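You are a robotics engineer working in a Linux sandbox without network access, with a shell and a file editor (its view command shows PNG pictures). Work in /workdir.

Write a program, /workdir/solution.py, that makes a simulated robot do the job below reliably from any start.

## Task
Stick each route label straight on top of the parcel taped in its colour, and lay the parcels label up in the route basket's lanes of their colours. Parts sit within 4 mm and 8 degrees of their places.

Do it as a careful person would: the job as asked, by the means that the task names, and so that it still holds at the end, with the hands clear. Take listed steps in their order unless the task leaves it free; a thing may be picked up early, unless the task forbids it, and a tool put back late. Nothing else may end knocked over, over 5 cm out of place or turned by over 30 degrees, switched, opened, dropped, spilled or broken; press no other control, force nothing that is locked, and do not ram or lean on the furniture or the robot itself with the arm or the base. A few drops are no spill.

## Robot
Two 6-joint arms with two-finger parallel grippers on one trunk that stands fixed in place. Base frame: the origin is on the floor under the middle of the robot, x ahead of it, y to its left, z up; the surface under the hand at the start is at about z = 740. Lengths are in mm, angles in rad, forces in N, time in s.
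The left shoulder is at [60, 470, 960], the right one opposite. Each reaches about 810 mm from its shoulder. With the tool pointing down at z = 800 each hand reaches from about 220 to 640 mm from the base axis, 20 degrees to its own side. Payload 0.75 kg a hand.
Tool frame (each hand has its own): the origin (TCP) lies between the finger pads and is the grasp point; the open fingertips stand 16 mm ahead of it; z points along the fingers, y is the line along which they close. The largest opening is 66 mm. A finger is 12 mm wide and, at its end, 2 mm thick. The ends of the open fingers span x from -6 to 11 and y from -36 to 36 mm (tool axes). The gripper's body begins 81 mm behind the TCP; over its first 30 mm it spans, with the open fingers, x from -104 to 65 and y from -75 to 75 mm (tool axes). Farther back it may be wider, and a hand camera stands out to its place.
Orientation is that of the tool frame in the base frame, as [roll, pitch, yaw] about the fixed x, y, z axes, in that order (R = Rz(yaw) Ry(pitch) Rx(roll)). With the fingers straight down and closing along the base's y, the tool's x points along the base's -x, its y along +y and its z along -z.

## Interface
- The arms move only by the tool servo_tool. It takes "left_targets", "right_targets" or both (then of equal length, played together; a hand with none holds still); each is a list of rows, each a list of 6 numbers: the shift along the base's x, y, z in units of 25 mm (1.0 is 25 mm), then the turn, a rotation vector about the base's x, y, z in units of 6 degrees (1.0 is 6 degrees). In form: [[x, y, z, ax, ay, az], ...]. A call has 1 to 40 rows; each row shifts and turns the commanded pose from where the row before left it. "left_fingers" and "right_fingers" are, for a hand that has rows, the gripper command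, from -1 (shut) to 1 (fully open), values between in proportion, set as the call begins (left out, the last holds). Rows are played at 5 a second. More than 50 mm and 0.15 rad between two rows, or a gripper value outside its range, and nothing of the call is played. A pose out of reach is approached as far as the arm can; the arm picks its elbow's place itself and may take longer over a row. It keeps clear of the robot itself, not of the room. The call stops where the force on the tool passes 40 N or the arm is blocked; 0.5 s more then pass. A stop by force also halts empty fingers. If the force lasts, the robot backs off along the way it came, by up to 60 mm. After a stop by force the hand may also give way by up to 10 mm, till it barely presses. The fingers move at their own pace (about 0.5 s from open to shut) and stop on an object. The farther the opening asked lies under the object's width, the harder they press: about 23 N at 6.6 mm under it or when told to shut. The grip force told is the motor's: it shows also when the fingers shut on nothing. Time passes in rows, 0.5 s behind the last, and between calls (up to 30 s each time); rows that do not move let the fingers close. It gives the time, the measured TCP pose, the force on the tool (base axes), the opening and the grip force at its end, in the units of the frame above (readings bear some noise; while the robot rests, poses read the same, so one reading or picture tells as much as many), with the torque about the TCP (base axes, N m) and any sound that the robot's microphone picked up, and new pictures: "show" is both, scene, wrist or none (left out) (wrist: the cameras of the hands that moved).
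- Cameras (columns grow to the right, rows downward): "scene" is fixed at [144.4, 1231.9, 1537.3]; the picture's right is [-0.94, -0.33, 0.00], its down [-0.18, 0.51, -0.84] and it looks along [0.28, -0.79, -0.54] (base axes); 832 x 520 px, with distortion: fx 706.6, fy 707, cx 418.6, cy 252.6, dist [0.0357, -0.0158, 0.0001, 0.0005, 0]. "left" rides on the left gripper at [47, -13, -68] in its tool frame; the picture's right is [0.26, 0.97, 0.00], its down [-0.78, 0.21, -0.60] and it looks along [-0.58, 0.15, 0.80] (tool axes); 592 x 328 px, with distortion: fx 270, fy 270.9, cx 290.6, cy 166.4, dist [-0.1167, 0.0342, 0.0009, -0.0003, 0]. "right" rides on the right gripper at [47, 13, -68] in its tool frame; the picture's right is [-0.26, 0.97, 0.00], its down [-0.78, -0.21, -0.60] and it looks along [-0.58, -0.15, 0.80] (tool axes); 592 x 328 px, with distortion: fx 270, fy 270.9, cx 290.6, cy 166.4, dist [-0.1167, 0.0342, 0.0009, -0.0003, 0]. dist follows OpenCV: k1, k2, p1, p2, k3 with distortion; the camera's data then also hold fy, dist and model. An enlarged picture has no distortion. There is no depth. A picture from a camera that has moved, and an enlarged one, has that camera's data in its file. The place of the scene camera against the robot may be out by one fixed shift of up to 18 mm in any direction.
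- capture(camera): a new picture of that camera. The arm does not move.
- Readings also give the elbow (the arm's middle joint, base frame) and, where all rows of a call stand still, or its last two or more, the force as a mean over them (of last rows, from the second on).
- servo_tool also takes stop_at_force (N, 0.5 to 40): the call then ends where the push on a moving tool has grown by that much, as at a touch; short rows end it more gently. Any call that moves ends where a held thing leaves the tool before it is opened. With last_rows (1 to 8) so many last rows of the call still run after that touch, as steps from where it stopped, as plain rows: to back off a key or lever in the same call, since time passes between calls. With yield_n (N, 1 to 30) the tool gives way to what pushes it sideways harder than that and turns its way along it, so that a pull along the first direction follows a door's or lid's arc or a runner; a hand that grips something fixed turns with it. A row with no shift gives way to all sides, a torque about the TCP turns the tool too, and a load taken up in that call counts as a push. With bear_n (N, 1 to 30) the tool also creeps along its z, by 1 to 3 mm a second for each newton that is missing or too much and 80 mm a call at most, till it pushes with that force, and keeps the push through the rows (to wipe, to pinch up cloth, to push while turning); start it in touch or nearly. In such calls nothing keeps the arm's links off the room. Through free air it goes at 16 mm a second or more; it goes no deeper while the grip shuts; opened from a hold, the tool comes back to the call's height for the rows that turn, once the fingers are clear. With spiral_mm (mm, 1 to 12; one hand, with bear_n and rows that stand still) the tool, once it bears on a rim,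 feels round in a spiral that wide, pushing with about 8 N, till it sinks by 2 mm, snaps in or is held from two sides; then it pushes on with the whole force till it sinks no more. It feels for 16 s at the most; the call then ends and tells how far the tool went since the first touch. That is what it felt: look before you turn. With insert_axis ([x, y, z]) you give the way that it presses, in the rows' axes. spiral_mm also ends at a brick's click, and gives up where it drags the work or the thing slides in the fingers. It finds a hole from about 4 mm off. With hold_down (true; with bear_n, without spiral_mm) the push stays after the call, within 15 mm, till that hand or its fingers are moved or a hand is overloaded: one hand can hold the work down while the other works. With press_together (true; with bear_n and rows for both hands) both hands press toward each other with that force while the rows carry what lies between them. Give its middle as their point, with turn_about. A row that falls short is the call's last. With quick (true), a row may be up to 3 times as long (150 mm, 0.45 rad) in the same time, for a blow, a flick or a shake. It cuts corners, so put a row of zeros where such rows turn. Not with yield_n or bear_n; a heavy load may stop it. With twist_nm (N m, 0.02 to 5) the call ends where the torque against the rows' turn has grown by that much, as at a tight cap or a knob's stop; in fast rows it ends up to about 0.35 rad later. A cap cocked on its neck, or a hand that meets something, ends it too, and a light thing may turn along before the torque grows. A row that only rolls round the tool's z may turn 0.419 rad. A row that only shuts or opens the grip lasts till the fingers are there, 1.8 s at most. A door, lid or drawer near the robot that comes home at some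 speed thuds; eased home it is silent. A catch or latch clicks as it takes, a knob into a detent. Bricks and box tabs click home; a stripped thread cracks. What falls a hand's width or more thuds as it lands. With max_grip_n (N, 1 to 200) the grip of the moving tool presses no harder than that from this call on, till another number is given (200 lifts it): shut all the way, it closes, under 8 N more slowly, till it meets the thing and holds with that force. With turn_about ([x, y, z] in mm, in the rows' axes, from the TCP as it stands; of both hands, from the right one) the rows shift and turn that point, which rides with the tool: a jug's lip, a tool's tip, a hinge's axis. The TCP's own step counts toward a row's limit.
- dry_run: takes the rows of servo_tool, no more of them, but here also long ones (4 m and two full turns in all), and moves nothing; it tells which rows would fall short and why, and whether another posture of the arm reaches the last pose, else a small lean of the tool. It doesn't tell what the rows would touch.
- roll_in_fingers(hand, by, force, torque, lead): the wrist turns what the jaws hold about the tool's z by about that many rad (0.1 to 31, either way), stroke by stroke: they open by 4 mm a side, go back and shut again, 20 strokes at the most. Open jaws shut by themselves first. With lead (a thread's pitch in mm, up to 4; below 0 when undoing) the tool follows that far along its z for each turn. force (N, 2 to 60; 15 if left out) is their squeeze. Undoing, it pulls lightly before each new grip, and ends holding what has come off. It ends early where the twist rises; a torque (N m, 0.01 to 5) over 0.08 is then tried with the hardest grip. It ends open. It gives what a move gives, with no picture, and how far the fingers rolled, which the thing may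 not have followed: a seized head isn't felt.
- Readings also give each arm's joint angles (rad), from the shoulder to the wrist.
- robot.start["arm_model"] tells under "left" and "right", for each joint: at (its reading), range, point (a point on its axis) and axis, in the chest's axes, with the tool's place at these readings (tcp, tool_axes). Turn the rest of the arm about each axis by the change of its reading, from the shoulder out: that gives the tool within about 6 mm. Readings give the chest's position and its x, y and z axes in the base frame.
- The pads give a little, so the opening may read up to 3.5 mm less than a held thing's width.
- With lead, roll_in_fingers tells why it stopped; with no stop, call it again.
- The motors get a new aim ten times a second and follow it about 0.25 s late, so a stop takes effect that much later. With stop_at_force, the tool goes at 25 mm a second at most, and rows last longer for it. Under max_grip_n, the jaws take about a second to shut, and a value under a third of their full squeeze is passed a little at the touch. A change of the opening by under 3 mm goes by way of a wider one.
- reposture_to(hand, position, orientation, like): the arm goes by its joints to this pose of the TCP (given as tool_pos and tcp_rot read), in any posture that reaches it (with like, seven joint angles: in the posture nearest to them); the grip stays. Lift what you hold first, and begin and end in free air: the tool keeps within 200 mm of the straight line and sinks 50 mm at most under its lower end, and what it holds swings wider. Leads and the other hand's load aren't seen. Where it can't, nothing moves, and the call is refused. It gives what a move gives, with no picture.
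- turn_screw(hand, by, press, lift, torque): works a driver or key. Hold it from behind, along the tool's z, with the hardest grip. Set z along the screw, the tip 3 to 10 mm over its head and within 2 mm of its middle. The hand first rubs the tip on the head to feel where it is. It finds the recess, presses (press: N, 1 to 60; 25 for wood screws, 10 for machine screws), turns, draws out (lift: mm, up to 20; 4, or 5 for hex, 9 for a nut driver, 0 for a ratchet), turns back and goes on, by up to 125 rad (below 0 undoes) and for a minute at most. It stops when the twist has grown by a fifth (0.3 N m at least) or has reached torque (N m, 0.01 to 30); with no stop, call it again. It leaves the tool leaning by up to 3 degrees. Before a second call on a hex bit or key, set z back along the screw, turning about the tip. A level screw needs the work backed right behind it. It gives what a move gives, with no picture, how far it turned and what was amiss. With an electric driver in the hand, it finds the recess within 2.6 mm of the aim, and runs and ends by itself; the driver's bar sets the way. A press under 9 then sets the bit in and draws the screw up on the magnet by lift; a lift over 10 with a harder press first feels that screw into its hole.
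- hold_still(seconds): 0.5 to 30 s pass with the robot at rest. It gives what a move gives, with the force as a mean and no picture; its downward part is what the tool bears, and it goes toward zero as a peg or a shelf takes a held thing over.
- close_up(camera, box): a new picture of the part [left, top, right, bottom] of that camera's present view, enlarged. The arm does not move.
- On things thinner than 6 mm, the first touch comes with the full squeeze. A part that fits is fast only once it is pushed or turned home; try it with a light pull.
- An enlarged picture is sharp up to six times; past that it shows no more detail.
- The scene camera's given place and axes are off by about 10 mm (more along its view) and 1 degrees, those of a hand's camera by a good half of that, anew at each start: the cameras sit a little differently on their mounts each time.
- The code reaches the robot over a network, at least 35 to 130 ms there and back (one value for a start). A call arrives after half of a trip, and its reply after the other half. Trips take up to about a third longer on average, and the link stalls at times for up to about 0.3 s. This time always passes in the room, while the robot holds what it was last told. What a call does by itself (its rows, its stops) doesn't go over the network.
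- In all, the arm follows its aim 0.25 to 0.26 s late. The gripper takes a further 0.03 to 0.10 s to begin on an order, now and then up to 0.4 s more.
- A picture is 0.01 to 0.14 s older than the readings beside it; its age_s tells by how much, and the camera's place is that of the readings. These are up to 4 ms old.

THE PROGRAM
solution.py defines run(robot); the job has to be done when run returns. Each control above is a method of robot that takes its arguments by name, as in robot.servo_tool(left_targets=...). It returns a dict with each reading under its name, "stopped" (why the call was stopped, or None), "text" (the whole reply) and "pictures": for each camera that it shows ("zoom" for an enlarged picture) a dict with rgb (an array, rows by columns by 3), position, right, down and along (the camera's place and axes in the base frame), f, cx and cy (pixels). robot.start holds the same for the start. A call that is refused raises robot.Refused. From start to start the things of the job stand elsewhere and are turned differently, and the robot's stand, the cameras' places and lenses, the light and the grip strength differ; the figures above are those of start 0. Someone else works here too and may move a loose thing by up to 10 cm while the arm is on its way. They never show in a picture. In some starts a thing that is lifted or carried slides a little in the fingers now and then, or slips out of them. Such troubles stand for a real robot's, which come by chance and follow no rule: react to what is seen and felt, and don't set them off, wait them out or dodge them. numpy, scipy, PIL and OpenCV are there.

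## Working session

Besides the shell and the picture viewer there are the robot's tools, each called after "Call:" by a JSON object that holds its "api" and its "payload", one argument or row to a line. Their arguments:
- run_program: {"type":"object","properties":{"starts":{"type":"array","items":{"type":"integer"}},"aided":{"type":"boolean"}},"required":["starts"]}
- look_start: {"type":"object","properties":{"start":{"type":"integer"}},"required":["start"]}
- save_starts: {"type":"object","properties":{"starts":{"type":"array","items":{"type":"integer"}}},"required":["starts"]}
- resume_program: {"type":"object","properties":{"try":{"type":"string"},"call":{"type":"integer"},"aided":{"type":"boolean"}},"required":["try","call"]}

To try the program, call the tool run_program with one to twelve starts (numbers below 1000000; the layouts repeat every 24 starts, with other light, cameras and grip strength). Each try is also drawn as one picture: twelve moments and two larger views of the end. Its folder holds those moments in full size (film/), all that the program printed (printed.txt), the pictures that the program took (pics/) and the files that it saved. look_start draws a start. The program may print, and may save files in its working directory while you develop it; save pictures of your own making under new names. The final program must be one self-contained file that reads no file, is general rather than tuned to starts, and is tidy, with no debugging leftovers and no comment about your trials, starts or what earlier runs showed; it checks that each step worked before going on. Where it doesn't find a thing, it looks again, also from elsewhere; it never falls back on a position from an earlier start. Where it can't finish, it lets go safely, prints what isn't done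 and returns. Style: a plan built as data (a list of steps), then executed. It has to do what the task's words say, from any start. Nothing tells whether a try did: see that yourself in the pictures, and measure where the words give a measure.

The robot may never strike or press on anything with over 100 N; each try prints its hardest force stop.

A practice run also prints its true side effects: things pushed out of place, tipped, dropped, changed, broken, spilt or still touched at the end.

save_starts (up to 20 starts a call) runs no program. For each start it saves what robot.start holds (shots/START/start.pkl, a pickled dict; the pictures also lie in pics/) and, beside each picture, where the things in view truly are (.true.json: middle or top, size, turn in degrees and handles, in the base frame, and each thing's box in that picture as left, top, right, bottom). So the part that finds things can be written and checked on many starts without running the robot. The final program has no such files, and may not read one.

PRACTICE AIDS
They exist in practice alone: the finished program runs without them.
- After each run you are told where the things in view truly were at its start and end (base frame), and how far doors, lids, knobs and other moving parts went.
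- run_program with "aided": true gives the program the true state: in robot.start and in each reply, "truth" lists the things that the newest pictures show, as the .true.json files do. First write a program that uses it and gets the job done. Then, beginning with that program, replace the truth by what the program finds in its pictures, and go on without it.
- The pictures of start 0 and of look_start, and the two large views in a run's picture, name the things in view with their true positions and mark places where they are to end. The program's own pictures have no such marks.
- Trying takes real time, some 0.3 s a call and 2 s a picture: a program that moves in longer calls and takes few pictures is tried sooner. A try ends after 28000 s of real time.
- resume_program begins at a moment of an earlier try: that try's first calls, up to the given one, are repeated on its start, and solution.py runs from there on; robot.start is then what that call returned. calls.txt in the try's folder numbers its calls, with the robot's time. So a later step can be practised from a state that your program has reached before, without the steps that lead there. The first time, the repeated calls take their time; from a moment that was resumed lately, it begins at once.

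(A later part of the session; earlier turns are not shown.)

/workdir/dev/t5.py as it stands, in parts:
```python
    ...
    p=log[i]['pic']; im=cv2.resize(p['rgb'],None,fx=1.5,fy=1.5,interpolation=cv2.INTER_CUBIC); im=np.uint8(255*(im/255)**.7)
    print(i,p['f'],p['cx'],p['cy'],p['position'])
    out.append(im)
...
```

View /workdir/tmp/a.png

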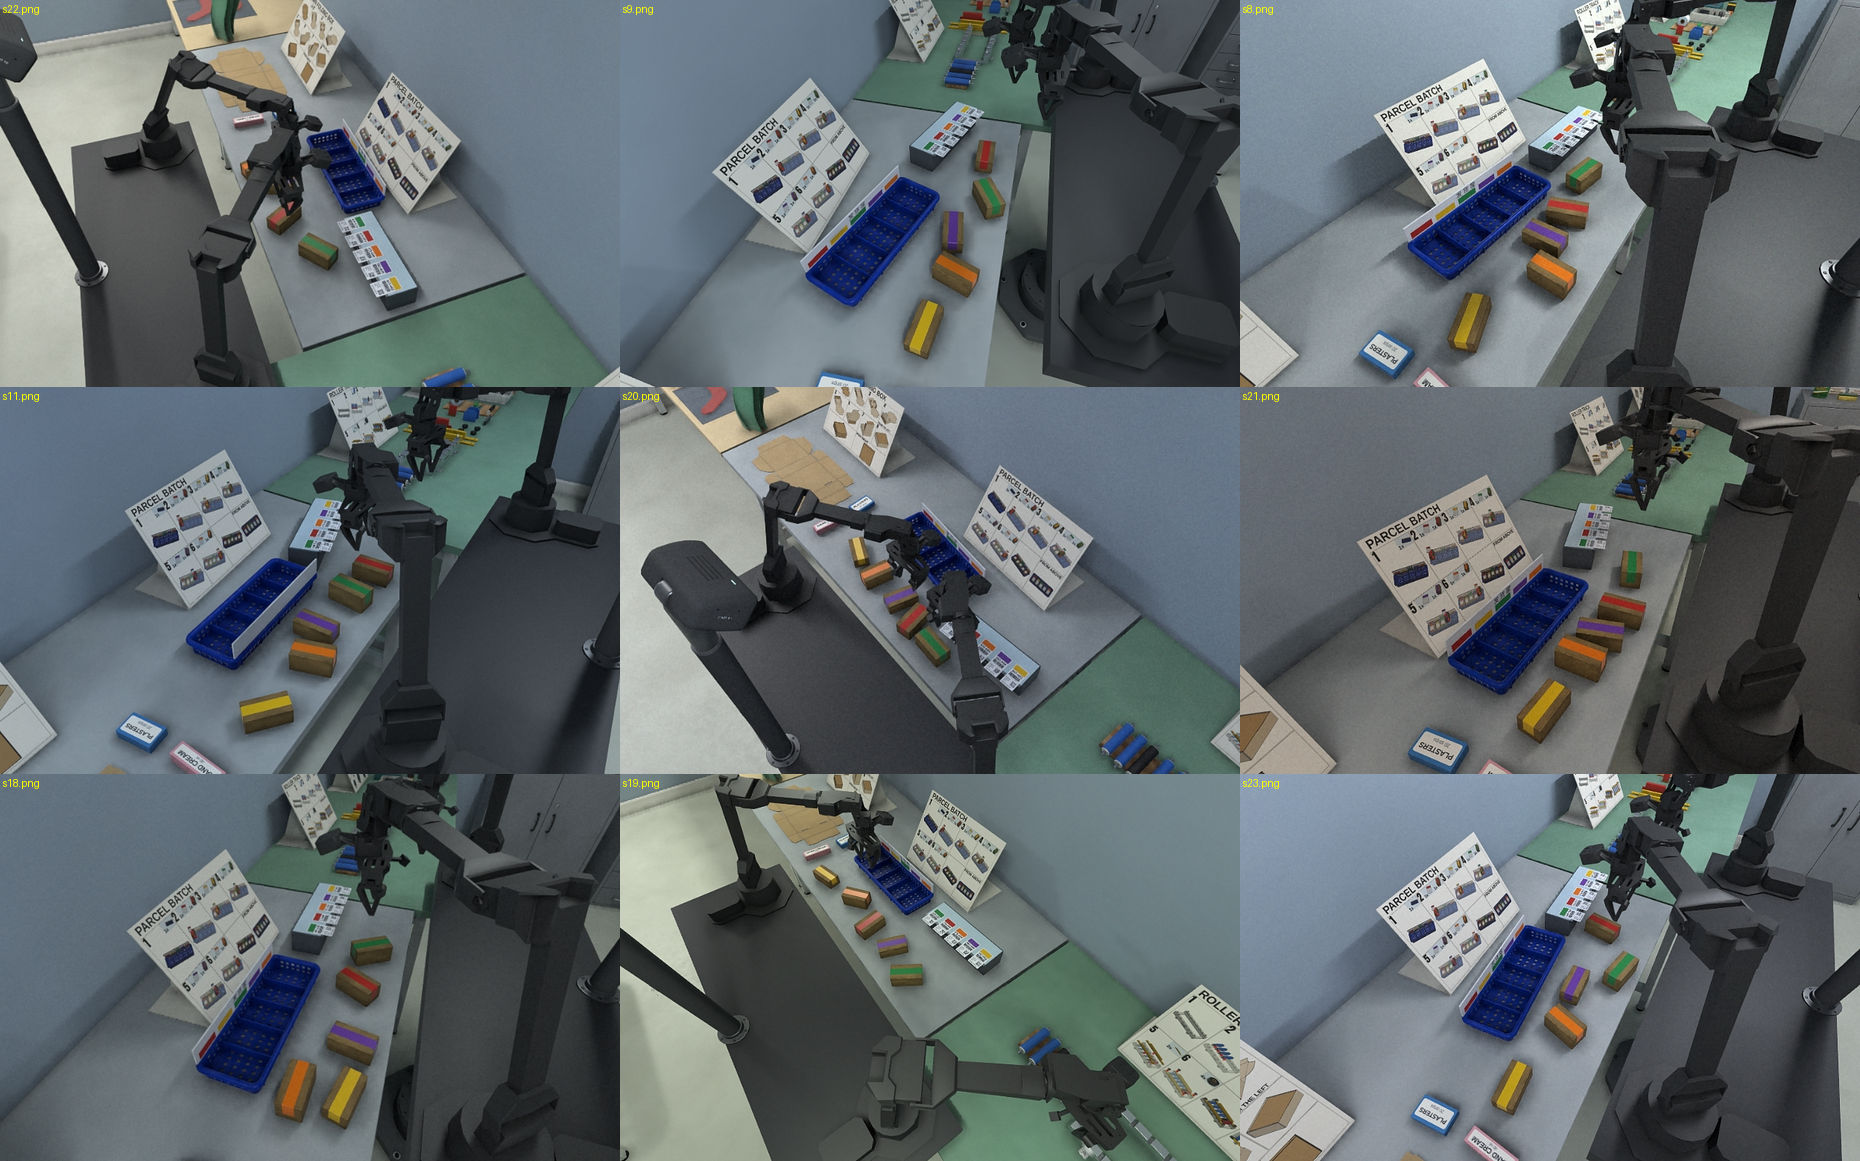

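```bash
mkdir -p /workdir/src; cd /workdir/src; cat > a_geom.py <<'EOF'
import itertools

import cv2
import numpy as np
from scipy.spatial.transform import Rotation

# ---------------------------------------------------------------- the things of the job (mm)

TABLE = 740.0
PARCELS = {  # length, width, height; listed in the order of the leaflet
    "red": (108, 56, 50), "yellow": (104, 54, 42), "green": (110, 57, 56),
    "purple": (106, 55, 46), "orange": (102, 56, 53)}
TAPE_WIDTH = 24.0
LABEL = (78.0, 46.0)
BAND = (21.0, 36.5, 20.5)   # a label's colour band: from x, to x, half width
LINER = 75.4                # height of the labels on their dispenser
LABEL_PITCH = 61.0
LANE_PITCH = 74.0
RIM, SIGN, FLOOR = 46.0, 94.0, 3.0   # heights of the basket's rim, sign and floor
PAINT = {
    "red": (205, 45, 40), "yellow": (225, 190, 35), "green": (40, 135, 65),
    "purple": (115, 55, 165), "orange": (230, 118, 35), "card": (145, 112, 66),
    "blue": (22, 38, 140), "white": (225, 228, 232), "liner": (172, 200, 220),
    "dark": (48, 52, 57), "table": (145, 148, 152)}

# ---------------------------------------------------------------- geometry

UP = np.array([0.0, 0.0, 1.0])
SIDE = {"left": 1, "right": -1}
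TIP = 16.0   # from the TCP to the fingertips


def unit(v):
    v = np.asarray(v, float)
    return v / np.maximum(np.linalg.norm(v, axis=-1, keepdims=True), 1e-9)


def frame(at=(0, 0, 0), turn=(0, 0, 0)):
    """A 4 x 4 pose from a place and a rotation vector in degrees."""
    T = np.eye(4)
    T[:3, :3] = Rotation.from_rotvec(turn, degrees=True).as_matrix()
    T[:3, 3] = at
    return T


def planar(x, y, z, yaw):
    return frame((x, y, z), (0, 0, yaw))


def apply(T, points):
    return np.asarray(points, float) @ T[:3, :3].T + T[:3, 3]


def inverse(T):
    return np.linalg.inv(T)


def yaw_of(T):
    return np.degrees(np.arctan2(T[1, 0], T[0, 0]))


def wrap(angle, period=360.0):
    return (angle + period / 2) % period - period / 2


def turn_of(R):
    return Rotation.from_matrix(R[:3, :3]).as_rotvec(degrees=True)


def nudged(T, step, pivot=None):
    """T turned by step[3:] (degrees, base axes) about the pivot and shifted by step[:3]."""
    pivot = T[:3, 3] if pivot is None else pivot
    return frame(pivot + step[:3], step[3:]) @ frame(-pivot) @ T


def shifted(T, by):
    return frame(by) @ T


def between(A, B):
    """The step for nudged() that takes pose A to pose B."""
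    return np.r_[B[:3, 3] - A[:3, 3], turn_of(B[:3, :3] @ A[:3, :3].T)]


def pointing(at, heading, lean=0.0):
    """The tool with its fingers down, tipped by lean toward heading, closing across it."""
    return planar(*at, heading) @ frame(turn=(0, -lean, 0)) @ frame(turn=(0, 180, 0))


def joints_for(hand, T, branch):
    """The joint angles for a tool pose and how far they stay from their limits (rad).
    branch is the sign of the wrist's bend."""
    side = -SIDE[hand]
    wrist = T[:3, 3] - 200 * T[:3, 2] - (60, 470 * SIDE[hand], 960)
    upper, fore, offset = np.hypot(59.5, 300), 300.0, np.arctan2(59.5, 300)
    bend = (wrist @ wrist - upper ** 2 - fore ** 2) / (2 * upper * fore)
    if abs(bend) >= 1:
        return None, 1 - abs(bend) - 0.2
    bend, waist = np.arccos(bend), np.arctan2(wrist[1], wrist[0])
    shoulder = (np.arctan2(np.hypot(*wrist[:2]), wrist[2]) - offset
                - np.arctan2(fore * np.sin(bend), upper + fore * np.cos(bend)))
    M = Rotation.from_euler("ZY", (waist, shoulder + bend + offset)).as_matrix().T @ T[:3, :3]
    roll = np.arctan2(branch * M[1, 2], branch * M[0, 2])
    pitch = branch * np.arccos(np.clip(M[2, 2], -1, 1))
    spin = np.arctan2(branch * M[2, 1], -branch * M[2, 0])
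    q = np.array([side * waist, shoulder, 0, bend + offset, side * roll, pitch, side * spin])
    return q, min(1.22 - shoulder, bend - 0.2, 3.1 - q[3], 3.05 - abs(roll), 3.05 - abs(spin),
                  2.19 - pitch, pitch + 1.83)


def box(x, y, z):
    """A solid from three (low, high) pairs."""
    return np.array([x, y, z], float).T


EOF
cat > b_vision.py <<'EOF'
# ---------------------------------------------------------------- pictures

def features(rgb):
    """Log brightness and two log colour ratios: their steps ignore gain and colour cast."""
    r, g, b = np.moveaxis(np.log(np.asarray(rgb, np.float32) + 12), -1, 0)
    return np.stack([(r + g + b) / 3, r - g, (r + g) / 2 - b], -1)


def contrast(inside, outside, brightness=0.0):
    """Weights that score the feature step from one paint to another as 1."""
    step = features(PAINT[inside]) - features(PAINT[outside])
    weights = step * (brightness, 1, 1)
    return weights / (weights @ step)


class View:
    """One picture with its camera. pose has the picture's right, down and along as axes."""

    def __init__(self, picture):
        self.rgb = picture["rgb"]
        self.size = np.array(self.rgb.shape[1::-1])
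        self.image = cv2.GaussianBlur(features(self.rgb), (0, 0), 0.8)
        self.focal = np.array([picture["f"], picture.get("fy", picture["f"])])
        self.centre = np.array([picture["cx"], picture["cy"]])
        self.dist = np.asarray(picture.get("dist", np.zeros(5)), float)
        self.pose = frame(picture["position"])
        axes = np.column_stack([picture[k] for k in ("right", "down", "along")])
        self.pose[:3, :3] = Rotation.from_matrix(axes).as_matrix()
        self.pivot = self.pose[:3, 3].copy()
        self.doubt = np.array([12, 12, 12, 1, 1, 1], float)
        self.hidden = np.zeros(self.rgb.shape[:2], np.uint8)

    def project(self, points):
        """Pixels and depths of points."""
        c = (points - self.pose[:3, 3]) @ self.pose[:3, :3]
        depth = np.maximum(c[..., 2], 1.0)
        x, y = c[..., 0] / depth, c[..., 1] / depth
        if self.dist.any():
            k1, k2, p1, p2 = self.dist[:4]
            r2 = np.minimum(x * x + y * y, 4.0)
            gain = 1 + k1 * r2 + k2 * r2 * r2
            x, y = (x * gain + 2 * p1 * x * y + p2 * (r2 + 2 * x * x),
                    y * gain + 2 * p2 * x * y + p1 * (r2 + 2 * y * y))
        return np.stack([x, y], -1) * self.focal + self.centre, depth

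    def onto_level(self, pixels, z):
        """Where the rays through pixels meet the level z."""
        flat = (np.asarray(pixels, float) - self.centre) / self.focal
        flat = cv2.undistortPoints(flat.reshape(-1, 1, 2), np.eye(3), self.dist).reshape(-1, 2)
        rays = np.c_[flat, np.ones(len(flat))] @ self.pose[:3, :3].T
        eye = self.pose[:3, 3]
        return eye + rays * ((z - eye[2]) / np.minimum(rays[:, 2:], -1e-3))

    def shows(self, pixels):
        inside = ((pixels > 3) & (pixels < self.size - 4)).all(-1)
        at = np.clip(pixels, 0, self.size - 1).astype(int)
        return inside & (self.hidden[at[..., 1], at[..., 0]] == 0)

    def sample(self, pixels):
        """Features at an (n, m, 2) array of pixels."""
        return cv2.remap(self.image, pixels.astype(np.float32), None, cv2.INTER_LINEAR,
                         borderMode=cv2.BORDER_REPLICATE)

    def hide(self, points, margin=3):
        """Mark the outline of a convex body as hidden."""
        pixels, _ = self.project(points)
        hull = cv2.convexHull(np.clip(pixels, -4000, 4000).astype(np.int32))
        cv2.fillConvexPoly(self.hidden, hull, 1)
        cv2.polylines(self.hidden, [hull], True, 1, 2 * margin + 1)

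    def blobs(self, paint):
        """The pixels of each patch of a paint, the largest first."""
        light, chroma = self.image[..., 0], self.image[..., 1:]
        grey = (np.linalg.norm(chroma, axis=-1) < 0.3) & (light > np.median(light))
        chroma = chroma - (np.median(chroma[grey], axis=0) if grey.any() else 0)
        wanted = features(PAINT[paint])[1:]
        along, full = chroma @ unit(wanted), np.linalg.norm(wanted)
        least = 0.62 if paint in ("yellow", "orange") else 0.4
        mask = (along > least * full) & (along > 0.965 * np.linalg.norm(chroma, axis=-1))
        mask = cv2.morphologyEx((mask & (self.hidden == 0)).astype(np.uint8), cv2.MORPH_OPEN,
                                np.ones((2, 2), np.uint8))
        count, marks, stats, _ = cv2.connectedComponentsWithStats(mask)
        order = sorted(range(1, count), key=lambda i: -stats[i, cv2.CC_STAT_AREA])
        return [np.argwhere(marks == i)[:, ::-1] for i in order[:12] if stats[i, cv2.CC_STAT_AREA] >= 12]


# ---------------------------------------------------------------- shapes as coloured edges

def edge(a, b, out, weights, faces=(), radius=0.0, room=4.0, spacing=5.0, fine=False):
    """Samples along an edge from a to b. out points from its inside paint to its outside one;
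    room is how wide both paints are at least. With one face normal the edge shows while that
    face does; with two it is an outline, rounded by radius, and shows while just one of them
    does. Fine edges repeat too closely to be sought from afar."""
    a, b = np.asarray(a, float), np.asarray(b, float)
    count = max(1, round(np.linalg.norm(b - a) / spacing))
    normals = list(faces) + [(0, 0, 0)] * (2 - len(faces))
    row = np.r_[unit(b - a), unit(out), weights, normals[0], normals[1], radius, room, fine]
    return np.c_[a + np.outer((np.arange(count) + 0.5) / count, b - a), np.tile(row, (count, 1))]


def patch(middle, half_u, half_v, weights, trim=0.85, **options):
    """The four edges of a painted rectangle that faces along half_u x half_v."""
    middle, u, v = (np.asarray(p, float) for p in (middle, half_u, half_v))
    return [edge(middle + a - trim * b, middle + a + trim * b, a, weights,
                 [unit(np.cross(u, v))], **options) for a, b in ((u, v), (-u, v), (v, u), (-v, u))]


class Thing:
    """A rigid shape: its pose, how unsure that is (mm, degrees), its edges and its solids."""

    def __init__(self, name, pose, edges, solids=(), doubt=(30, 30, 0, 0, 0, 10)):
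        self.name, self.pose, self.solids = name, pose, list(solids)
        self.edges = np.vstack(edges)
        self.doubt = np.array(doubt, float)
        self.match, self.found = 0.0, 0

    @property
    def at(self):
        return self.pose[:3, 3]

    def hides(self, eye, points):
        """Which of the points lie behind this thing, seen from the eye."""
        back = inverse(self.pose)
        eye, rays = apply(back, eye), (points - eye) @ back[:3, :3].T
        rays = np.where(np.abs(rays) < 1e-6, 1e-6, rays)
        hidden = np.zeros(len(points), bool)
        for solid in self.solids:
            cuts = (solid[:, None] - eye) / rays
            enter, leave = cuts.min(0).max(-1), cuts.max(0).min(-1)
            hidden |= (enter < leave) & (leave > 0) & ((1 - enter) * np.linalg.norm(rays, axis=-1) > 11)
        return hidden

    def outline(self, view, others=(), pose=None):
        """The edge samples that face the camera: points, outward directions across the line
        of sight, weights, room and fineness."""
        pose = self.pose if pose is None else pose
        eye, e = apply(inverse(pose), view.pose[:3, 3]), self.edges
        sight = unit(eye - e[:, :3])
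        first, second = (sight * e[:, 12:15]).sum(1), (sight * e[:, 15:18]).sum(1)
        seen = np.where(e[:, 15:18].any(1), first * second < 0,
                        (first > 0.2) | ~e[:, 12:15].any(1))
        across = np.cross(e[:, 3:6], sight)
        seen &= np.linalg.norm(across, axis=1) > 0.3
        across = unit(across) * np.sign((across * e[:, 6:9]).sum(1))[:, None]
        points = apply(pose, e[:, :3] + across * e[:, 18:19])
        for other in others:
            seen &= ~other.hides(view.pose[:3, 3], points)
        slant = np.where(e[:, 18] > 0, 1.0, np.abs((across * e[:, 6:9]).sum(1)))
        return (points[seen], across[seen] @ pose[:3, :3].T, e[seen, 9:12], (e[:, 19] * slant)[seen],
                e[seen, 20] > 0)


def label_edges(colour, under):
    """A label in its own frame: x runs from the tab toward the colour band."""
    start, end, half = BAND
    return (patch(((start + end) / 2, 0, 0), ((end - start) / 2, 0, 0), (0, half, 0),
                  contrast(colour, "white", 0.3), room=2.5, spacing=4)
            + (patch((0, 0, 0), (LABEL[0] / 2, 0, 0), (0, LABEL[1] / 2, 0),
                     contrast("white", under, 1.0), trim=0.9, room=2.0, fine=True) if under else []))


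def moved(edges, T):
    e = np.vstack(edges).copy()
    e[:, :3] = apply(T, e[:, :3])
    for k in (3, 6, 12, 15):
        e[:, k:k + 3] = e[:, k:k + 3] @ T[:3, :3].T
    return e


def parcel_edges(colour, covered=False):
    """A parcel about the middle of its top, x along its tape; covered leaves out the tape that
    a label hides."""
    length, width, height = PARCELS[colour]
    radius, tape = 2.0, TAPE_WIDTH / 2
    half, middle = np.array([length, width, height]) / 2 - radius, np.array([0, 0, -height / 2])
    card, axes, edges = contrast("card", "table"), np.eye(3), []
    for along, (i, j) in ((0, (1, 2)), (1, (0, 2)), (2, (0, 1))):
        for si, sj in itertools.product((1, -1), repeat=2):
            faces = (si * axes[i], sj * axes[j])
            line = middle + half * (faces[0] + faces[1])
            reach = half[along] - 2
            spans = [(-reach, -tape - 2), (tape + 2, reach)] if along == 1 and sj > 0 else [(-reach, reach)]
            edges += [edge(line + a * axes[along], line + b * axes[along], faces[0] + faces[1], card,
                           faces, radius, room=5) for a, b in spans]
    weights = contrast(colour, "card", 1.0 if colour in ("yellow", "orange") else 0.0)
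    for sx, sy in itertools.product((1, -1), repeat=2):
        x, y = sx * length / 2, sy * tape
        edges.append(edge((sx * 43 if covered else 0, y, 0), (x - 2 * sx, y, 0), (0, sy, 0), weights,
                          [UP], room=8))
        edges.append(edge((x, y, -3), (x, y, -0.55 * height), (0, sy, 0), weights, [(sx, 0, 0)], room=8))
    return edges


def make_parcel(colour, pose):
    length, width, height = PARCELS[colour]
    return Thing(colour + " parcel", pose, parcel_edges(colour),
                 [box((-length / 2, length / 2), (-width / 2, width / 2), (-height, 0))])


# ---------------------------------------------------------------- fitting shapes to a picture

def search(view, thing, reach, turns, others=(), step=4.0):
    """Move a thing to the level shift and turn at which its edges match the picture best."""
    grid = np.arange(-round(reach / step), round(reach / step) + 1) * step
    shifts = np.array([(x, y, 0) for x in grid for y in grid if np.hypot(x, y) <= reach + 1])
    best, best_pose = -np.inf, thing.pose
    for turn in turns:
        pose = nudged(thing.pose, np.array([0, 0, 0, 0, 0, turn]))
        points, across, weights, _, fine = thing.outline(view, [*others], pose)
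        pick = np.flatnonzero(~fine)
        pick = pick[::len(pick) // 160 + 1]
        if not len(pick):
            continue
        inner, outer = (view.project(shifts[:, None] + points[pick] + k * 0.8 * step * across[pick])[0]
                        for k in (-1, 1))
        scores = ((view.sample(inner) - view.sample(outer)) * weights[pick]).sum(-1)
        total = (np.clip(scores, -0.5, 0.8) * (view.shows(inner) & view.shows(outer))).mean(1)
        if total.max() > best:
            best, best_pose = total.max(), shifted(pose, shifts[total.argmax()])
    thing.pose = best_pose
    return best


def find_edges(view, thing, others, reach):
    """Look across each visible edge sample, reach mm to either side. Gives the samples' points,
    their normals and scales (pixels a mm) in the picture, and the offsets found (mm or nan)."""
    points, across, weights, room, fine = thing.outline(view, others)
    pixels, depth = view.project(points)
    normals = view.project(points + across)[0] - pixels
    keep = view.shows(pixels) & (depth > 20) & ~(fine & (reach > 3.5))
    points, across, weights, room, pixels, normals = (
        a[keep] for a in (points, across, weights, room, pixels, normals))
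    scale = np.linalg.norm(normals, axis=1)
    if not len(points):
        return points, across, scale, scale
    span = np.maximum(reach * scale, 2.5)
    ticks = np.linspace(-1, 1, 41)
    line = pixels[:, None] + unit(normals)[:, None] * np.outer(span, ticks)[..., None]
    gap = unit(normals) * np.clip(np.minimum(0.5 * room * scale, 0.2 * span), 1.3, None)[:, None]
    inner, outer = line - gap[:, None], line + gap[:, None]
    score = ((view.sample(inner) - view.sample(outer)) * weights[:, None]).sum(-1)
    score *= view.shows(inner) & view.shows(outer)
    peak = (np.clip(score, 0, None) * np.exp(-0.7 * ticks ** 2)).argmax(1)
    rows = np.arange(len(peak))
    strength = score[rows, peak]
    near = np.abs(ticks - ticks[peak, None]) * span[:, None] <= 2 * np.linalg.norm(gap, axis=1)[:, None]
    mass = np.clip(score - 0.6 * strength[:, None], 0, None) * near
    offset = (mass * ticks).sum(1) / np.maximum(mass.sum(1), 1e-9) * span / scale
    return points, across, scale, np.where((strength > 0.22) & (np.abs(ticks[peak]) < 1), offset, np.nan)


def fit(view, things, others=(), reaches=(7, 5, 3.5, 2.5, 2, 2)):
    """Adjust the camera and the things together, each within its doubt, so that the things'
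    edges lie on those of the picture. Each thing gets the share and count of edges matched."""
    bodies = [view, *things]
    doubts = np.concatenate([body.doubt for body in bodies])
    free, total = doubts > 0, np.zeros(len(doubts))
    for reach in reaches:
        rows, offsets, noises = [np.zeros((0, len(doubts)))], [np.zeros(0)], [np.zeros(0)]
        for k, thing in enumerate(things, 1):
            points, across, scale, offset = find_edges(view, thing, [*things, *others], reach)
            noise = np.hypot(0.35, 0.5 / scale)
            thing.found = int((np.abs(offset) < 2.5 * noise).sum())
            thing.match = thing.found / max(len(offset), 1)
            got = ~np.isnan(offset)
            points, across, row = points[got], across[got], np.zeros((got.sum(), len(doubts)))
            for index, sign, pivot in ((0, -1, view.pivot), (k, 1, thing.at)):
                row[:, 6 * index:6 * index + 6] = sign * np.c_[across, np.radians(np.cross(points - pivot, across))]
            rows.append(row), offsets.append(offset[got]), noises.append(noise[got])
        J, offset, noise = np.vstack(rows)[:, free], np.concatenate(offsets), np.concatenate(noises)
        prior, step = 1 / doubts[free] ** 2, np.zeros(free.sum())
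        for tolerance in np.geomspace(reach, 0.25 * reach, 5):
            miss = (offset - J @ step) / np.maximum(tolerance, 1.5 * noise)
            weight = 1 / (1 + miss ** 2) ** 2 / (2.5 * np.maximum(noise, 0.12 * reach)) ** 2
            normal = J.T @ (J * weight[:, None]) + np.diag(prior)
            step = np.linalg.solve(normal, J.T @ (weight * offset) - prior * total[free])
        steps = np.zeros(len(doubts))
        steps[free] = step
        total += steps
        view.pose = nudged(view.pose, steps[:6], view.pivot)
        view.pivot = view.pivot + steps[:3]
        for k, thing in enumerate(things, 1):
            thing.pose = nudged(thing.pose, steps[6 * k:6 * k + 6])
    spread = np.zeros((len(doubts), len(doubts)))
    spread[np.ix_(free, free)] = np.linalg.inv(normal)
    return spread


EOF
cd ../dev; cat > dbg.py <<'EOF'
import glob,json,pickle,sys
for f in sorted(glob.glob('/workdir/src/[a-c]_*.py')): exec(open(f).read())
np.set_printoptions(precision=1,suppress=True,linewidth=220)
def draw(view,things,others=(),k=1.5,gamma=.75,reach=2):
    im=cv2.resize(view.rgb,None,fx=k,fy=k,interpolation=cv2.INTER_CUBIC); im=np.uint8(255*(im/255)**gamma)
    cs,_=cv2.findContours(view.hidden,cv2.RETR_LIST,cv2.CHAIN_APPROX_SIMPLE); cv2.drawContours(im,[np.int32(c*k) for c in cs],-1,(0,255,255),1)
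    for t in things:
        P,ac,sc,off=find_edges(view,t,[*things,*others],reach)
        if not len(P): continue
        for u,o,s in zip(view.project(P)[0],off,sc):
            c=(255,0,0) if np.isnan(o) else (0,255,0) if abs(o)<2.5*np.hypot(.35,.5/s) else (255,0,255)
            cv2.circle(im,tuple(np.int32(((u+.5)*k-.5)*16)),16,c,-1,cv2.LINE_AA,4)
    return im
def sheet(ims,cols,name='a'):
    h=max(m.shape[0] for m in ims); w=max(m.shape[1] for m in ims); rows=(len(ims)+cols-1)//cols
    W=np.zeros((rows*h,cols*w,3),np.uint8)
    for i,m in enumerate(ims): W[i//cols*h:i//cols*h+m.shape[0],i%cols*w:i%cols*w+m.shape[1]]=m
    cv2.imwrite(f'/workdir/tmp/{name}.png',W[...,::-1])
def start(s): return pickle.load(open(f'/workdir/shots/{s}/start.pkl','rb'))
def truth(s):
    th={}
    for c in ['scene','left','right']:
        for t in json.load(open(f'/workdir/shots/{s}/pics/000_{c}.true.json'))['things']: th[t['name']]=t
    return th
def true_parcels(th):
    return {c:make_parcel(c,planar(*th[c+'-taped parcel']['centre'][:2],TABLE+PARCELS[c][2],th[c+'-taped parcel']['yaw']+90)) for c in PARCELS if c+'-taped parcel' in th}
def true_labels(th):
    return {c:Thing(c,planar(*th[c+' route label']['centre'][:2],TABLE+LINER,th[c+' route label']['yaw']+90),label_edges(c,'table')) for c in PARCELS if c+' route label' in th}
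def group(things):
    return Thing('all',np.eye(4),[moved([t.edges],t.pose) for t in things],doubt=np.zeros(6))
def align(view,things,reach=45):
    "camera only: coarse shift, then fit"
    g=group(things); search(view,g,reach,[0]); d=g.at.copy(); view.pose=shifted(view.pose,-d); view.pivot=view.pivot-d
    for t in things: t.doubt=np.array([.4,.4,0,0,0,.4])
    fit(view,things,reaches=(14,10,7,5,3.5,2.5,2,2))
EOF
cat > t6.py <<'EOF'
from dbg import *
ims=[]
for s in (3,14,5,21):
    v=View(start(s)['pictures']['scene']); th=truth(s); ps=list(true_parcels(th).values())+list(true_labels(th).values())
    p0=v.pose.copy(); align(v,ps); print(s,between(p0,v.pose),[round(t.match,2) for t in ps])
    u=v.project(np.array([t.at for t in ps]))[0].mean(0); im=draw(v,ps,k=2.2); c=np.int32(u*2.2)
    ims.append(im[max(c[1]-330,0):c[1]+330,max(c[0]-440,0):c[0]+440])
sheet(ims,2)
EOF
python3 t6.py
```

```text
3 [-9.5  2.1  3.9  0.2  0.3 -1.5] [1.0, 0.65, 0.92, 1.0, 0.72, 0.43, 0.06, 0.65, 0.34, 0.82]
14 [ 6.1 -1.2 20.6 -0.4 -0.1  0. ] [0.93, 0.9, 0.72, 0.79, 0.77, 0.78, 0.79, 0.65, 0.81, 0.79]
5 [-0.8  3.8 10.5  0.3  0.6  0.2] [0.99, 1.0, 1.0, 1.0, 0.79, 0.69, 0.72, 0.65, 0.65, 0.66]
21 [11.1 22.5 16.1  0.  -0.4  1.1] [1.0, 1.0, 1.0, 0.82, 0.85, 0.65, 0.75, 0.68, 0.65, 0.62]
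```

View /workdir/tmp/a.png

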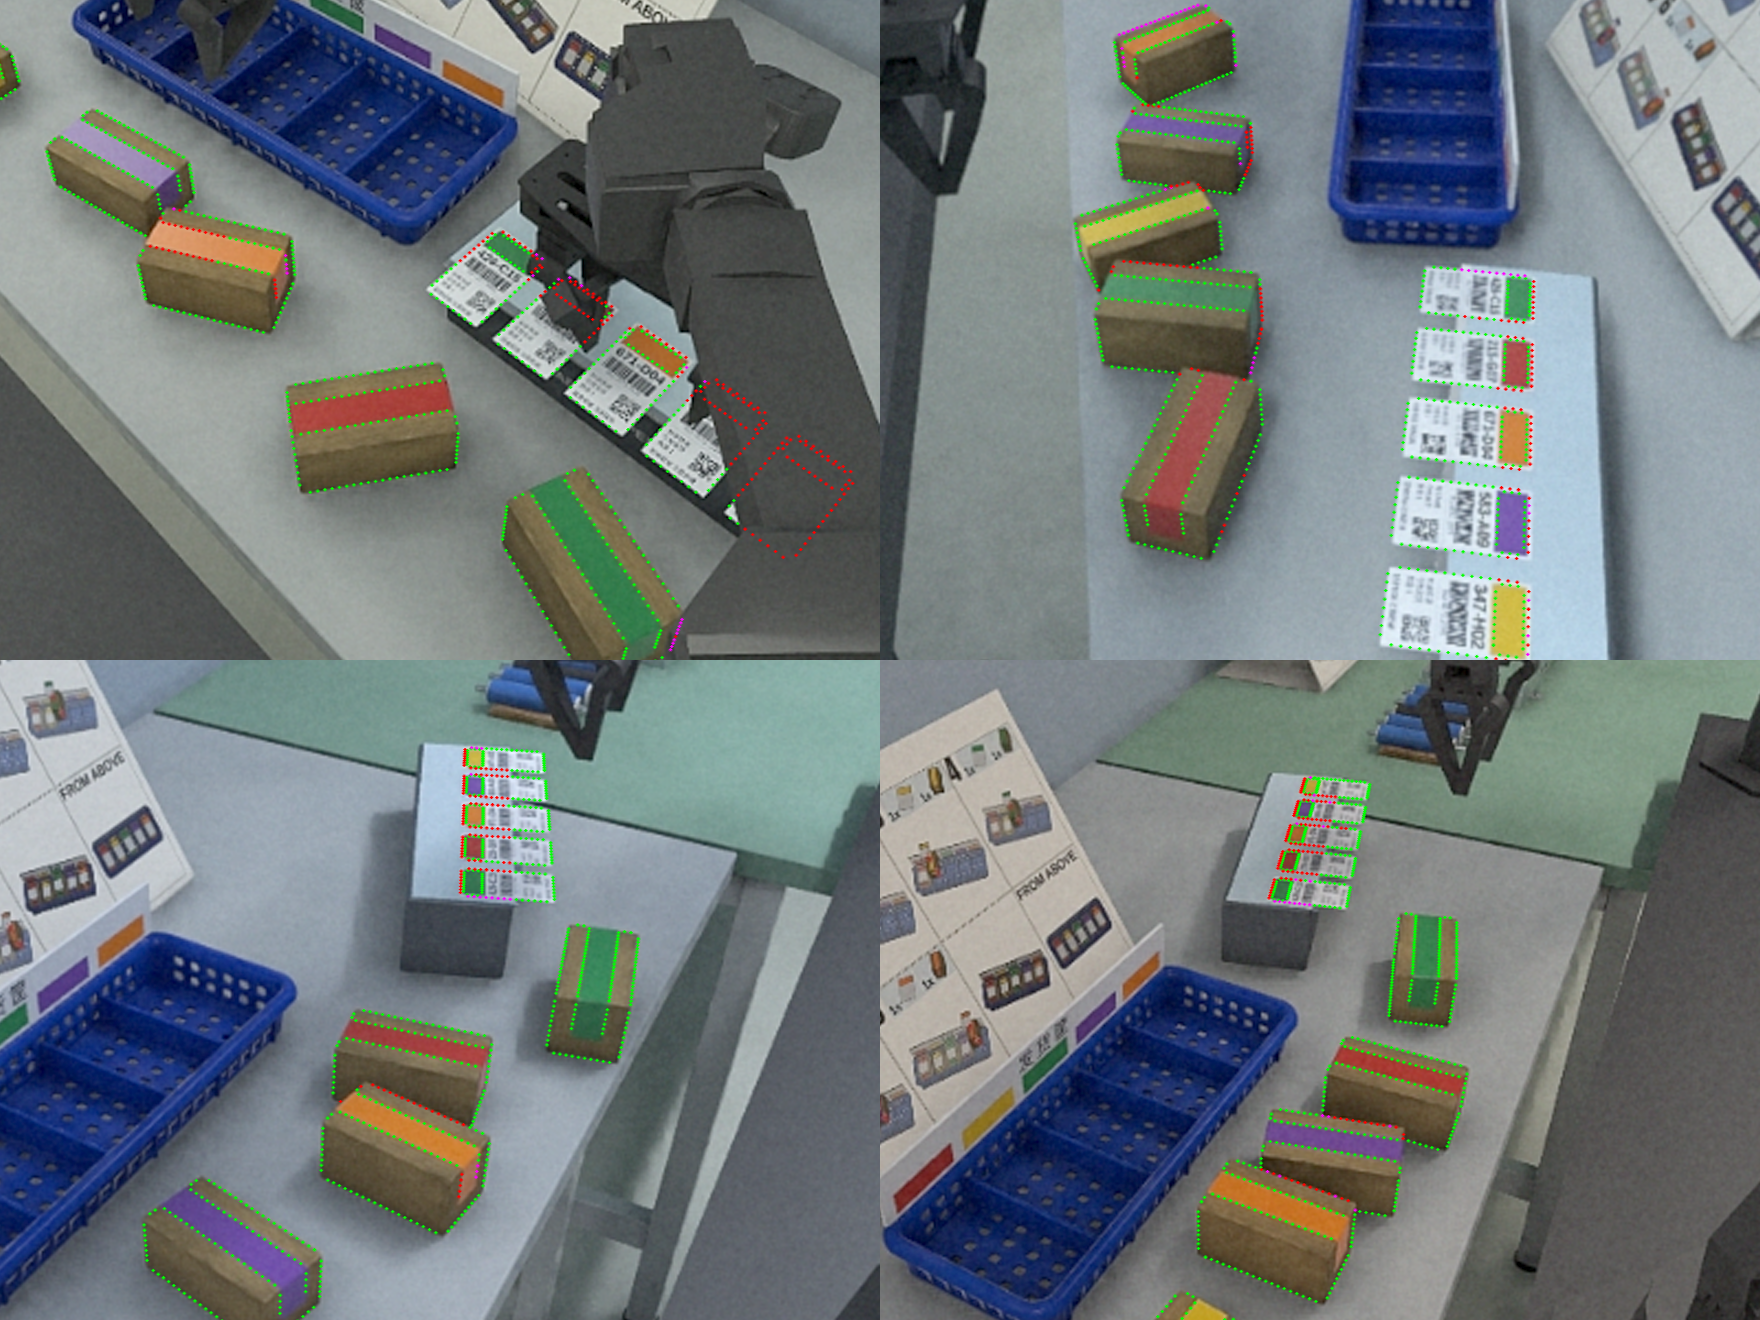

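```bash
cd /workdir/dev; cat >> dbg.py <<'EOF'
def rect(view,T,xr,yr,k=3,grid=20,gamma=.7):
    "plane z=0 of T: columns along x, rows along y"
    a,b=np.meshgrid(np.arange(xr[0],xr[1],1/k),np.arange(yr[0],yr[1],1/k))
    u=view.project(apply(T,np.stack([a,b,0*a],-1)))[0].astype(np.float32)
    im=cv2.remap(view.rgb,u,None,cv2.INTER_CUBIC); im=np.uint8(255*(im/255)**gamma)
    for x in range(int(np.ceil(xr[0]/grid))*grid,xr[1],grid):
        cv2.putText(im,str(x),(int((x-xr[0])*k),10),0,.33,(255,255,0))
        for y in range(int(np.ceil(yr[0]/grid))*grid,yr[1],grid): cv2.drawMarker(im,(int((x-xr[0])*k),int((y-yr[0])*k)),(255,255,0),0,5)
    for y in range(int(np.ceil(yr[0]/grid))*grid,yr[1],grid): cv2.putText(im,str(y),(0,int((y-yr[0])*k)),0,.33,(255,255,0))
    return im
def aligned(s):
    v=View(start(s)['pictures']['scene']); th=truth(s); ps=list(true_parcels(th).values())+list(true_labels(th).values()); align(v,ps); return v,th
def true_basket(th): b=th['route basket']; return planar(*b['centre'][:2],TABLE,b['yaw']+90)
EOF
cat > t7.py <<'EOF'
from dbg import *
ims=[]
Y=np.array([[0,1,0,0],[1,0,0,0],[0,0,1,0],[0,0,0,1.]])
S=np.array([[0,0,1,0],[1,0,0,0],[0,1,0,0],[0,0,0,1.]])
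for s in (5,9):
    v,th=aligned(s); B=true_basket(th)
    ims.append(rect(v,B@frame((0,0,2))@Y,(-220,220),(-90,90),k=2))
    ims.append(rect(v,B@frame((0,0,46))@Y,(-220,220),(-90,90),k=2))
    ims.append(rect(v,B@frame((74,0,0))@S,(-220,220),(-20,110),k=2))
sheet([ims[i] for i in (0,3,1,4,2,5)],2)
EOF
python3 t7.py
```

```text
(no output)
```

View /workdir/tmp/a.png

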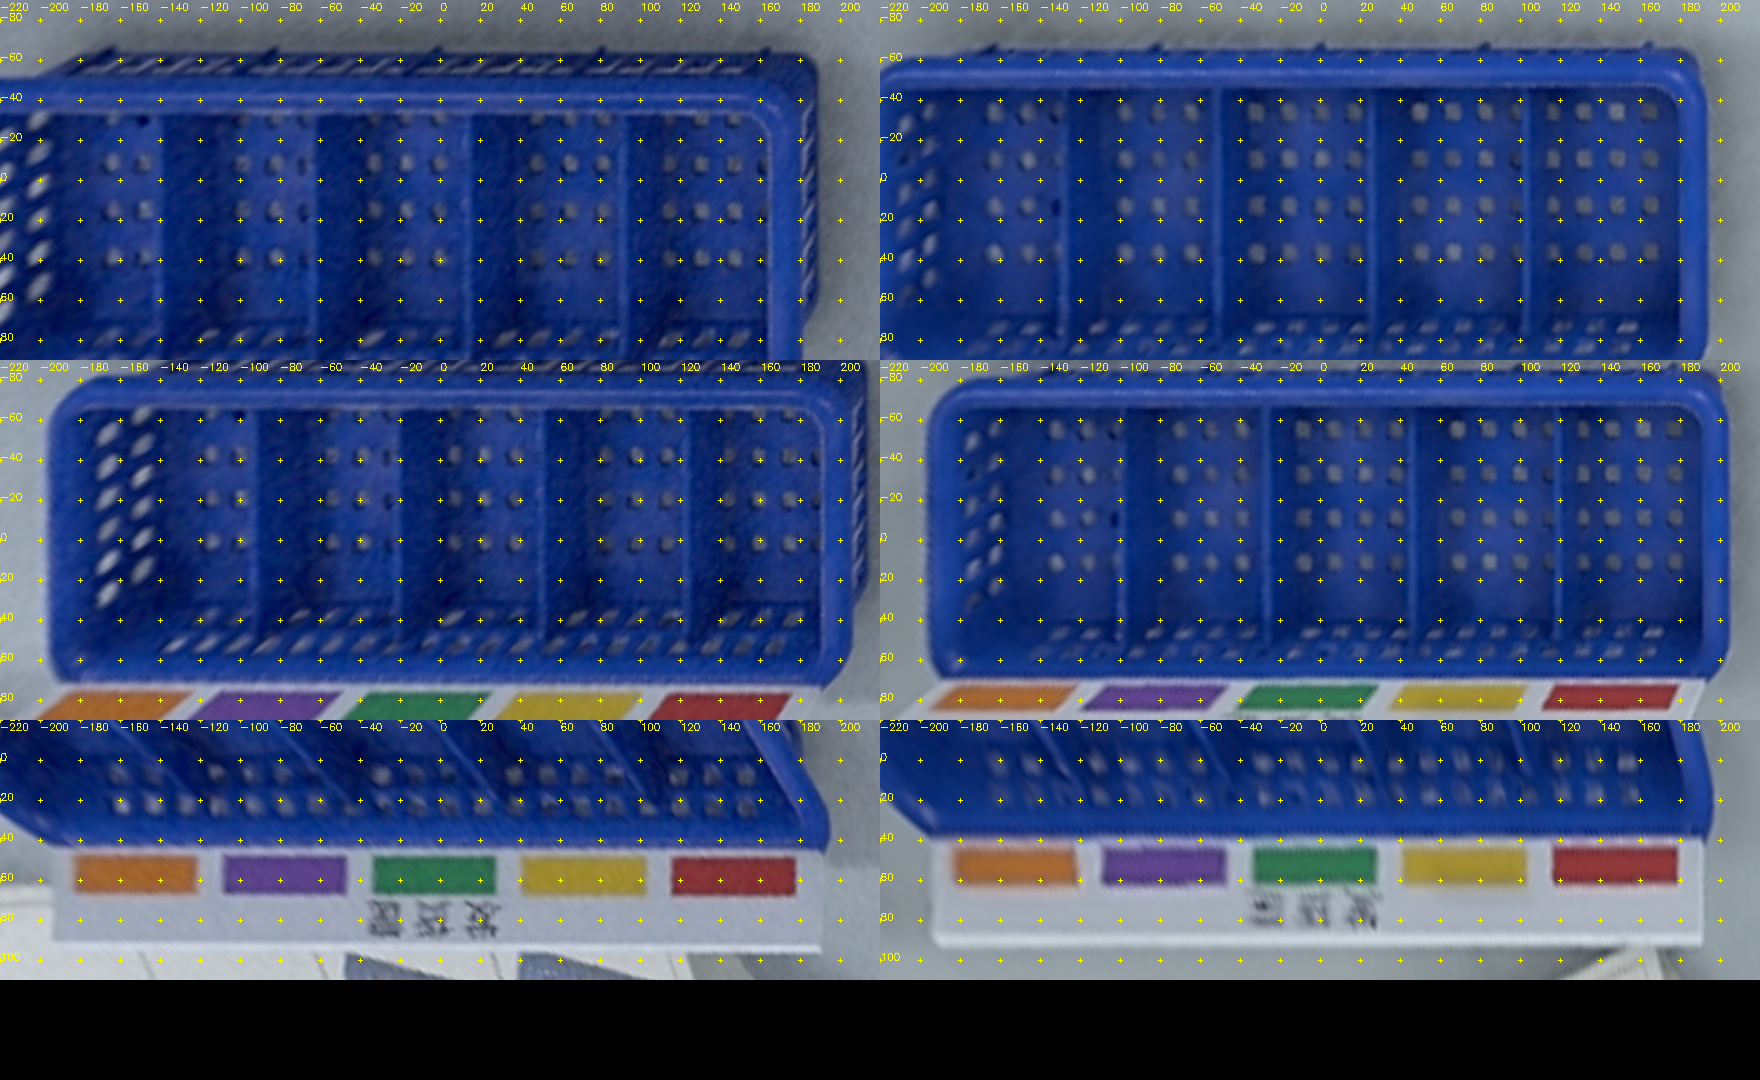

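```bash
cd /workdir/dev; cat > t8.py <<'EOF'
from dbg import *
ims=[]
for h in ('left','right'):
    for s in (5,9):
        st=start(s); v=View(st['pictures'][h]); im=draw(v,[],k=1.5,gamma=.5)
        T=frame(st[h+'_tool_pos']); T[:3,:3]=Rotation.from_euler('xyz',st[h+'_tcp_rot']).as_matrix()
        if s==5: print(h,np.round(inverse(T)@v.pose,3).tolist())
        ims.append(im)
sheet(ims,2)
for s in range(24):
    st=start(s); out=[]
    for h in ('left','right'):
        v=View(st['pictures'][h]); T=frame(st[h+'_tool_pos']); T[:3,:3]=Rotation.from_euler('xyz',st[h+'_tcp_rot']).as_matrix()
        M=inverse(T)@v.pose; out+= [M[:3,3],turn_of(M),v.focal[0],v.size]
    print(s,*out)
EOF
python3 t8.py
```

```text
left [[0.255, -0.775, -0.578, 47.351], [0.967, 0.205, 0.153, -11.727], [0.0, -0.598, 0.801, -68.494], [0.0, 0.0, 0.0, 1.0]]
right [[-0.256, -0.775, -0.578, 48.986], [0.967, -0.205, -0.152, 13.332], [-0.001, -0.597, 0.802, -66.837], [0.0, 0.0, 0.0, 1.0]]
0 [ 48.  -12.4 -68.4] [-31.2 -23.9  72.3] 270.0 [592 328] [ 48.3  12.4 -67.3] [-25.7 -33.3 100.8] 270.0 [592 328]
1 [ 46.8 -13.  -68.4] [-31.1 -24.1  72.4] 270.0 [592 328] [ 46.4  13.4 -67.7] [-25.6 -33.5 100.8] 270.0 [592 328]
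2 [ 47.3 -13.  -68.4] [-31.2 -23.9  72.4] 270.0 [592 328] [ 46.7  12.9 -67.6] [-25.8 -33.2 100.8] 270.0 [592 328]
3 [ 48.2 -12.  -68.4] [-31.1 -24.   72.5] 270.0 [592 328] [ 48.1  12.5 -67.5] [-25.7 -33.4 100.8] 270.0 [592 328]
4 [ 47.2 -13.  -68.5] [-31.1 -24.   72.4] 270.0 [592 328] [ 46.7  13.  -67.8] [-25.6 -33.5 100.7] 270.0 [592 328]
5 [ 47.4 -11.7 -68.5] [-31.2 -24.1  72.5] 270.0 [592 328] [ 49.   13.3 -66.8] [-25.8 -33.4 100.8] 270.0 [592 328]
6 [ 48.8 -12.4 -68.6] [-31.2 -23.9  72.3] 270.0 [592 328] [ 48.2  11.9 -67.4] [-25.8 -33.3 100.8] 270.0 [592 328]
7 [ 47.4 -12.9 -68.3] [-31.1 -24.   72.4] 270.0 [592 328] [ 47.4  12.5 -67.4] [-25.7 -33.4 100.7] 270.0 [592 328]
8 [ 46.7 -12.5 -68.5] [-31.2 -24.   72.4] 270.0 [592 328] [ 47.6  13.3 -67.6] [-25.8 -33.4 100.8] 270.0 [592 328]
9 [ 46.9 -13.4 -68.5] [-31.1 -23.9  72.4] 270.0 [592 328] [ 46.6  12.9 -67.4] [-25.7 -33.4 100.8] 270.0 [592 328]
10 [ 47.8 -11.9 -68.6] [-31.1 -24.   72.4] 270.0 [592 328] [ 48.5  12.4 -67.5] [-25.7 -33.5 100.8] 270.0 [592 328]
11 [ 46.8 -13.5 -68.6] [-31.2 -23.9  72.4] 270.0 [592 328] [ 46.3  12.9 -67. ] [-25.7 -33.4 100.8] 270.0 [592 328]
12 [ 47.3 -13.  -68.4] [-31.1 -24.   72.5] 270.0 [592 328] [ 47.   12.8 -67.8] [-25.7 -33.3 100.8] 270.0 [592 328]
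13 [ 46.4 -12.7 -68.9] [-31.1 -24.   72.3] 270.0 [592 328] [ 47.2  13.7 -67.3] [-25.7 -33.4 100.7] 270.0 [592 328]
14 [ 47.5 -11.7 -68.5] [-31.2 -24.   72.4] 270.0 [592 328] [ 48.3  13.  -67.2] [-25.8 -33.3 100.9] 270.0 [592 328]
15 [ 48.4 -12.6 -68.6] [-31.  -24.   72.5] 270.0 [592 328] [ 47.9  11.5 -67.7] [-25.6 -33.4 100.8] 270.0 [592 328]
16 [ 48.4 -12.3 -68.7] [-31.  -24.   72.3] 270.0 [592 328] [ 48.1  11.9 -67.3] [-25.6 -33.4 100.6] 270.0 [592 328]
17 [ 47.7 -12.2 -67.7] [-31.2 -24.1  72.4] 270.0 [592 328] [ 48.2  12.1 -67.4] [-25.7 -33.5 100.7] 270.0 [592 328]
18 [ 47.2 -11.9 -68.4] [-31.1 -24.   72.4] 270.0 [592 328] [ 47.8  13.2 -67.5] [-25.6 -33.4 100.9] 270.0 [592 328]
19 [ 48.3 -13.  -68.6] [-31.2 -24.   72.3] 270.0 [592 328] [ 47.6  11.6 -67.8] [-25.9 -33.5 100.7] 270.0 [592 328]
20 [ 47.4 -11.7 -68.2] [-31.2 -23.9  72.5] 270.0 [592 328] [ 48.1  13.2 -67.5] [-25.6 -33.4 100.8] 270.0 [592 328]
21 [ 46.9 -11.8 -68.4] [-31.2 -24.   72.5] 270.0 [592 328] [ 47.9  13.  -67.5] [-25.7 -33.4 101. ] 270.0 [592 328]
22 [ 47.2 -13.2 -68.5] [-31.1 -24.1  72.5] 270.0 [592 328] [ 46.8  12.7 -67.5] [-25.7 -33.5 100.9] 270.0 [592 328]
23 [ 48.6 -12.9 -68.9] [-31.2 -24.1  72.4] 270.0 [592 328] [ 47.6  11.8 -67.7] [-25.7 -33.5 100.8] 270.0 [592 328]
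```

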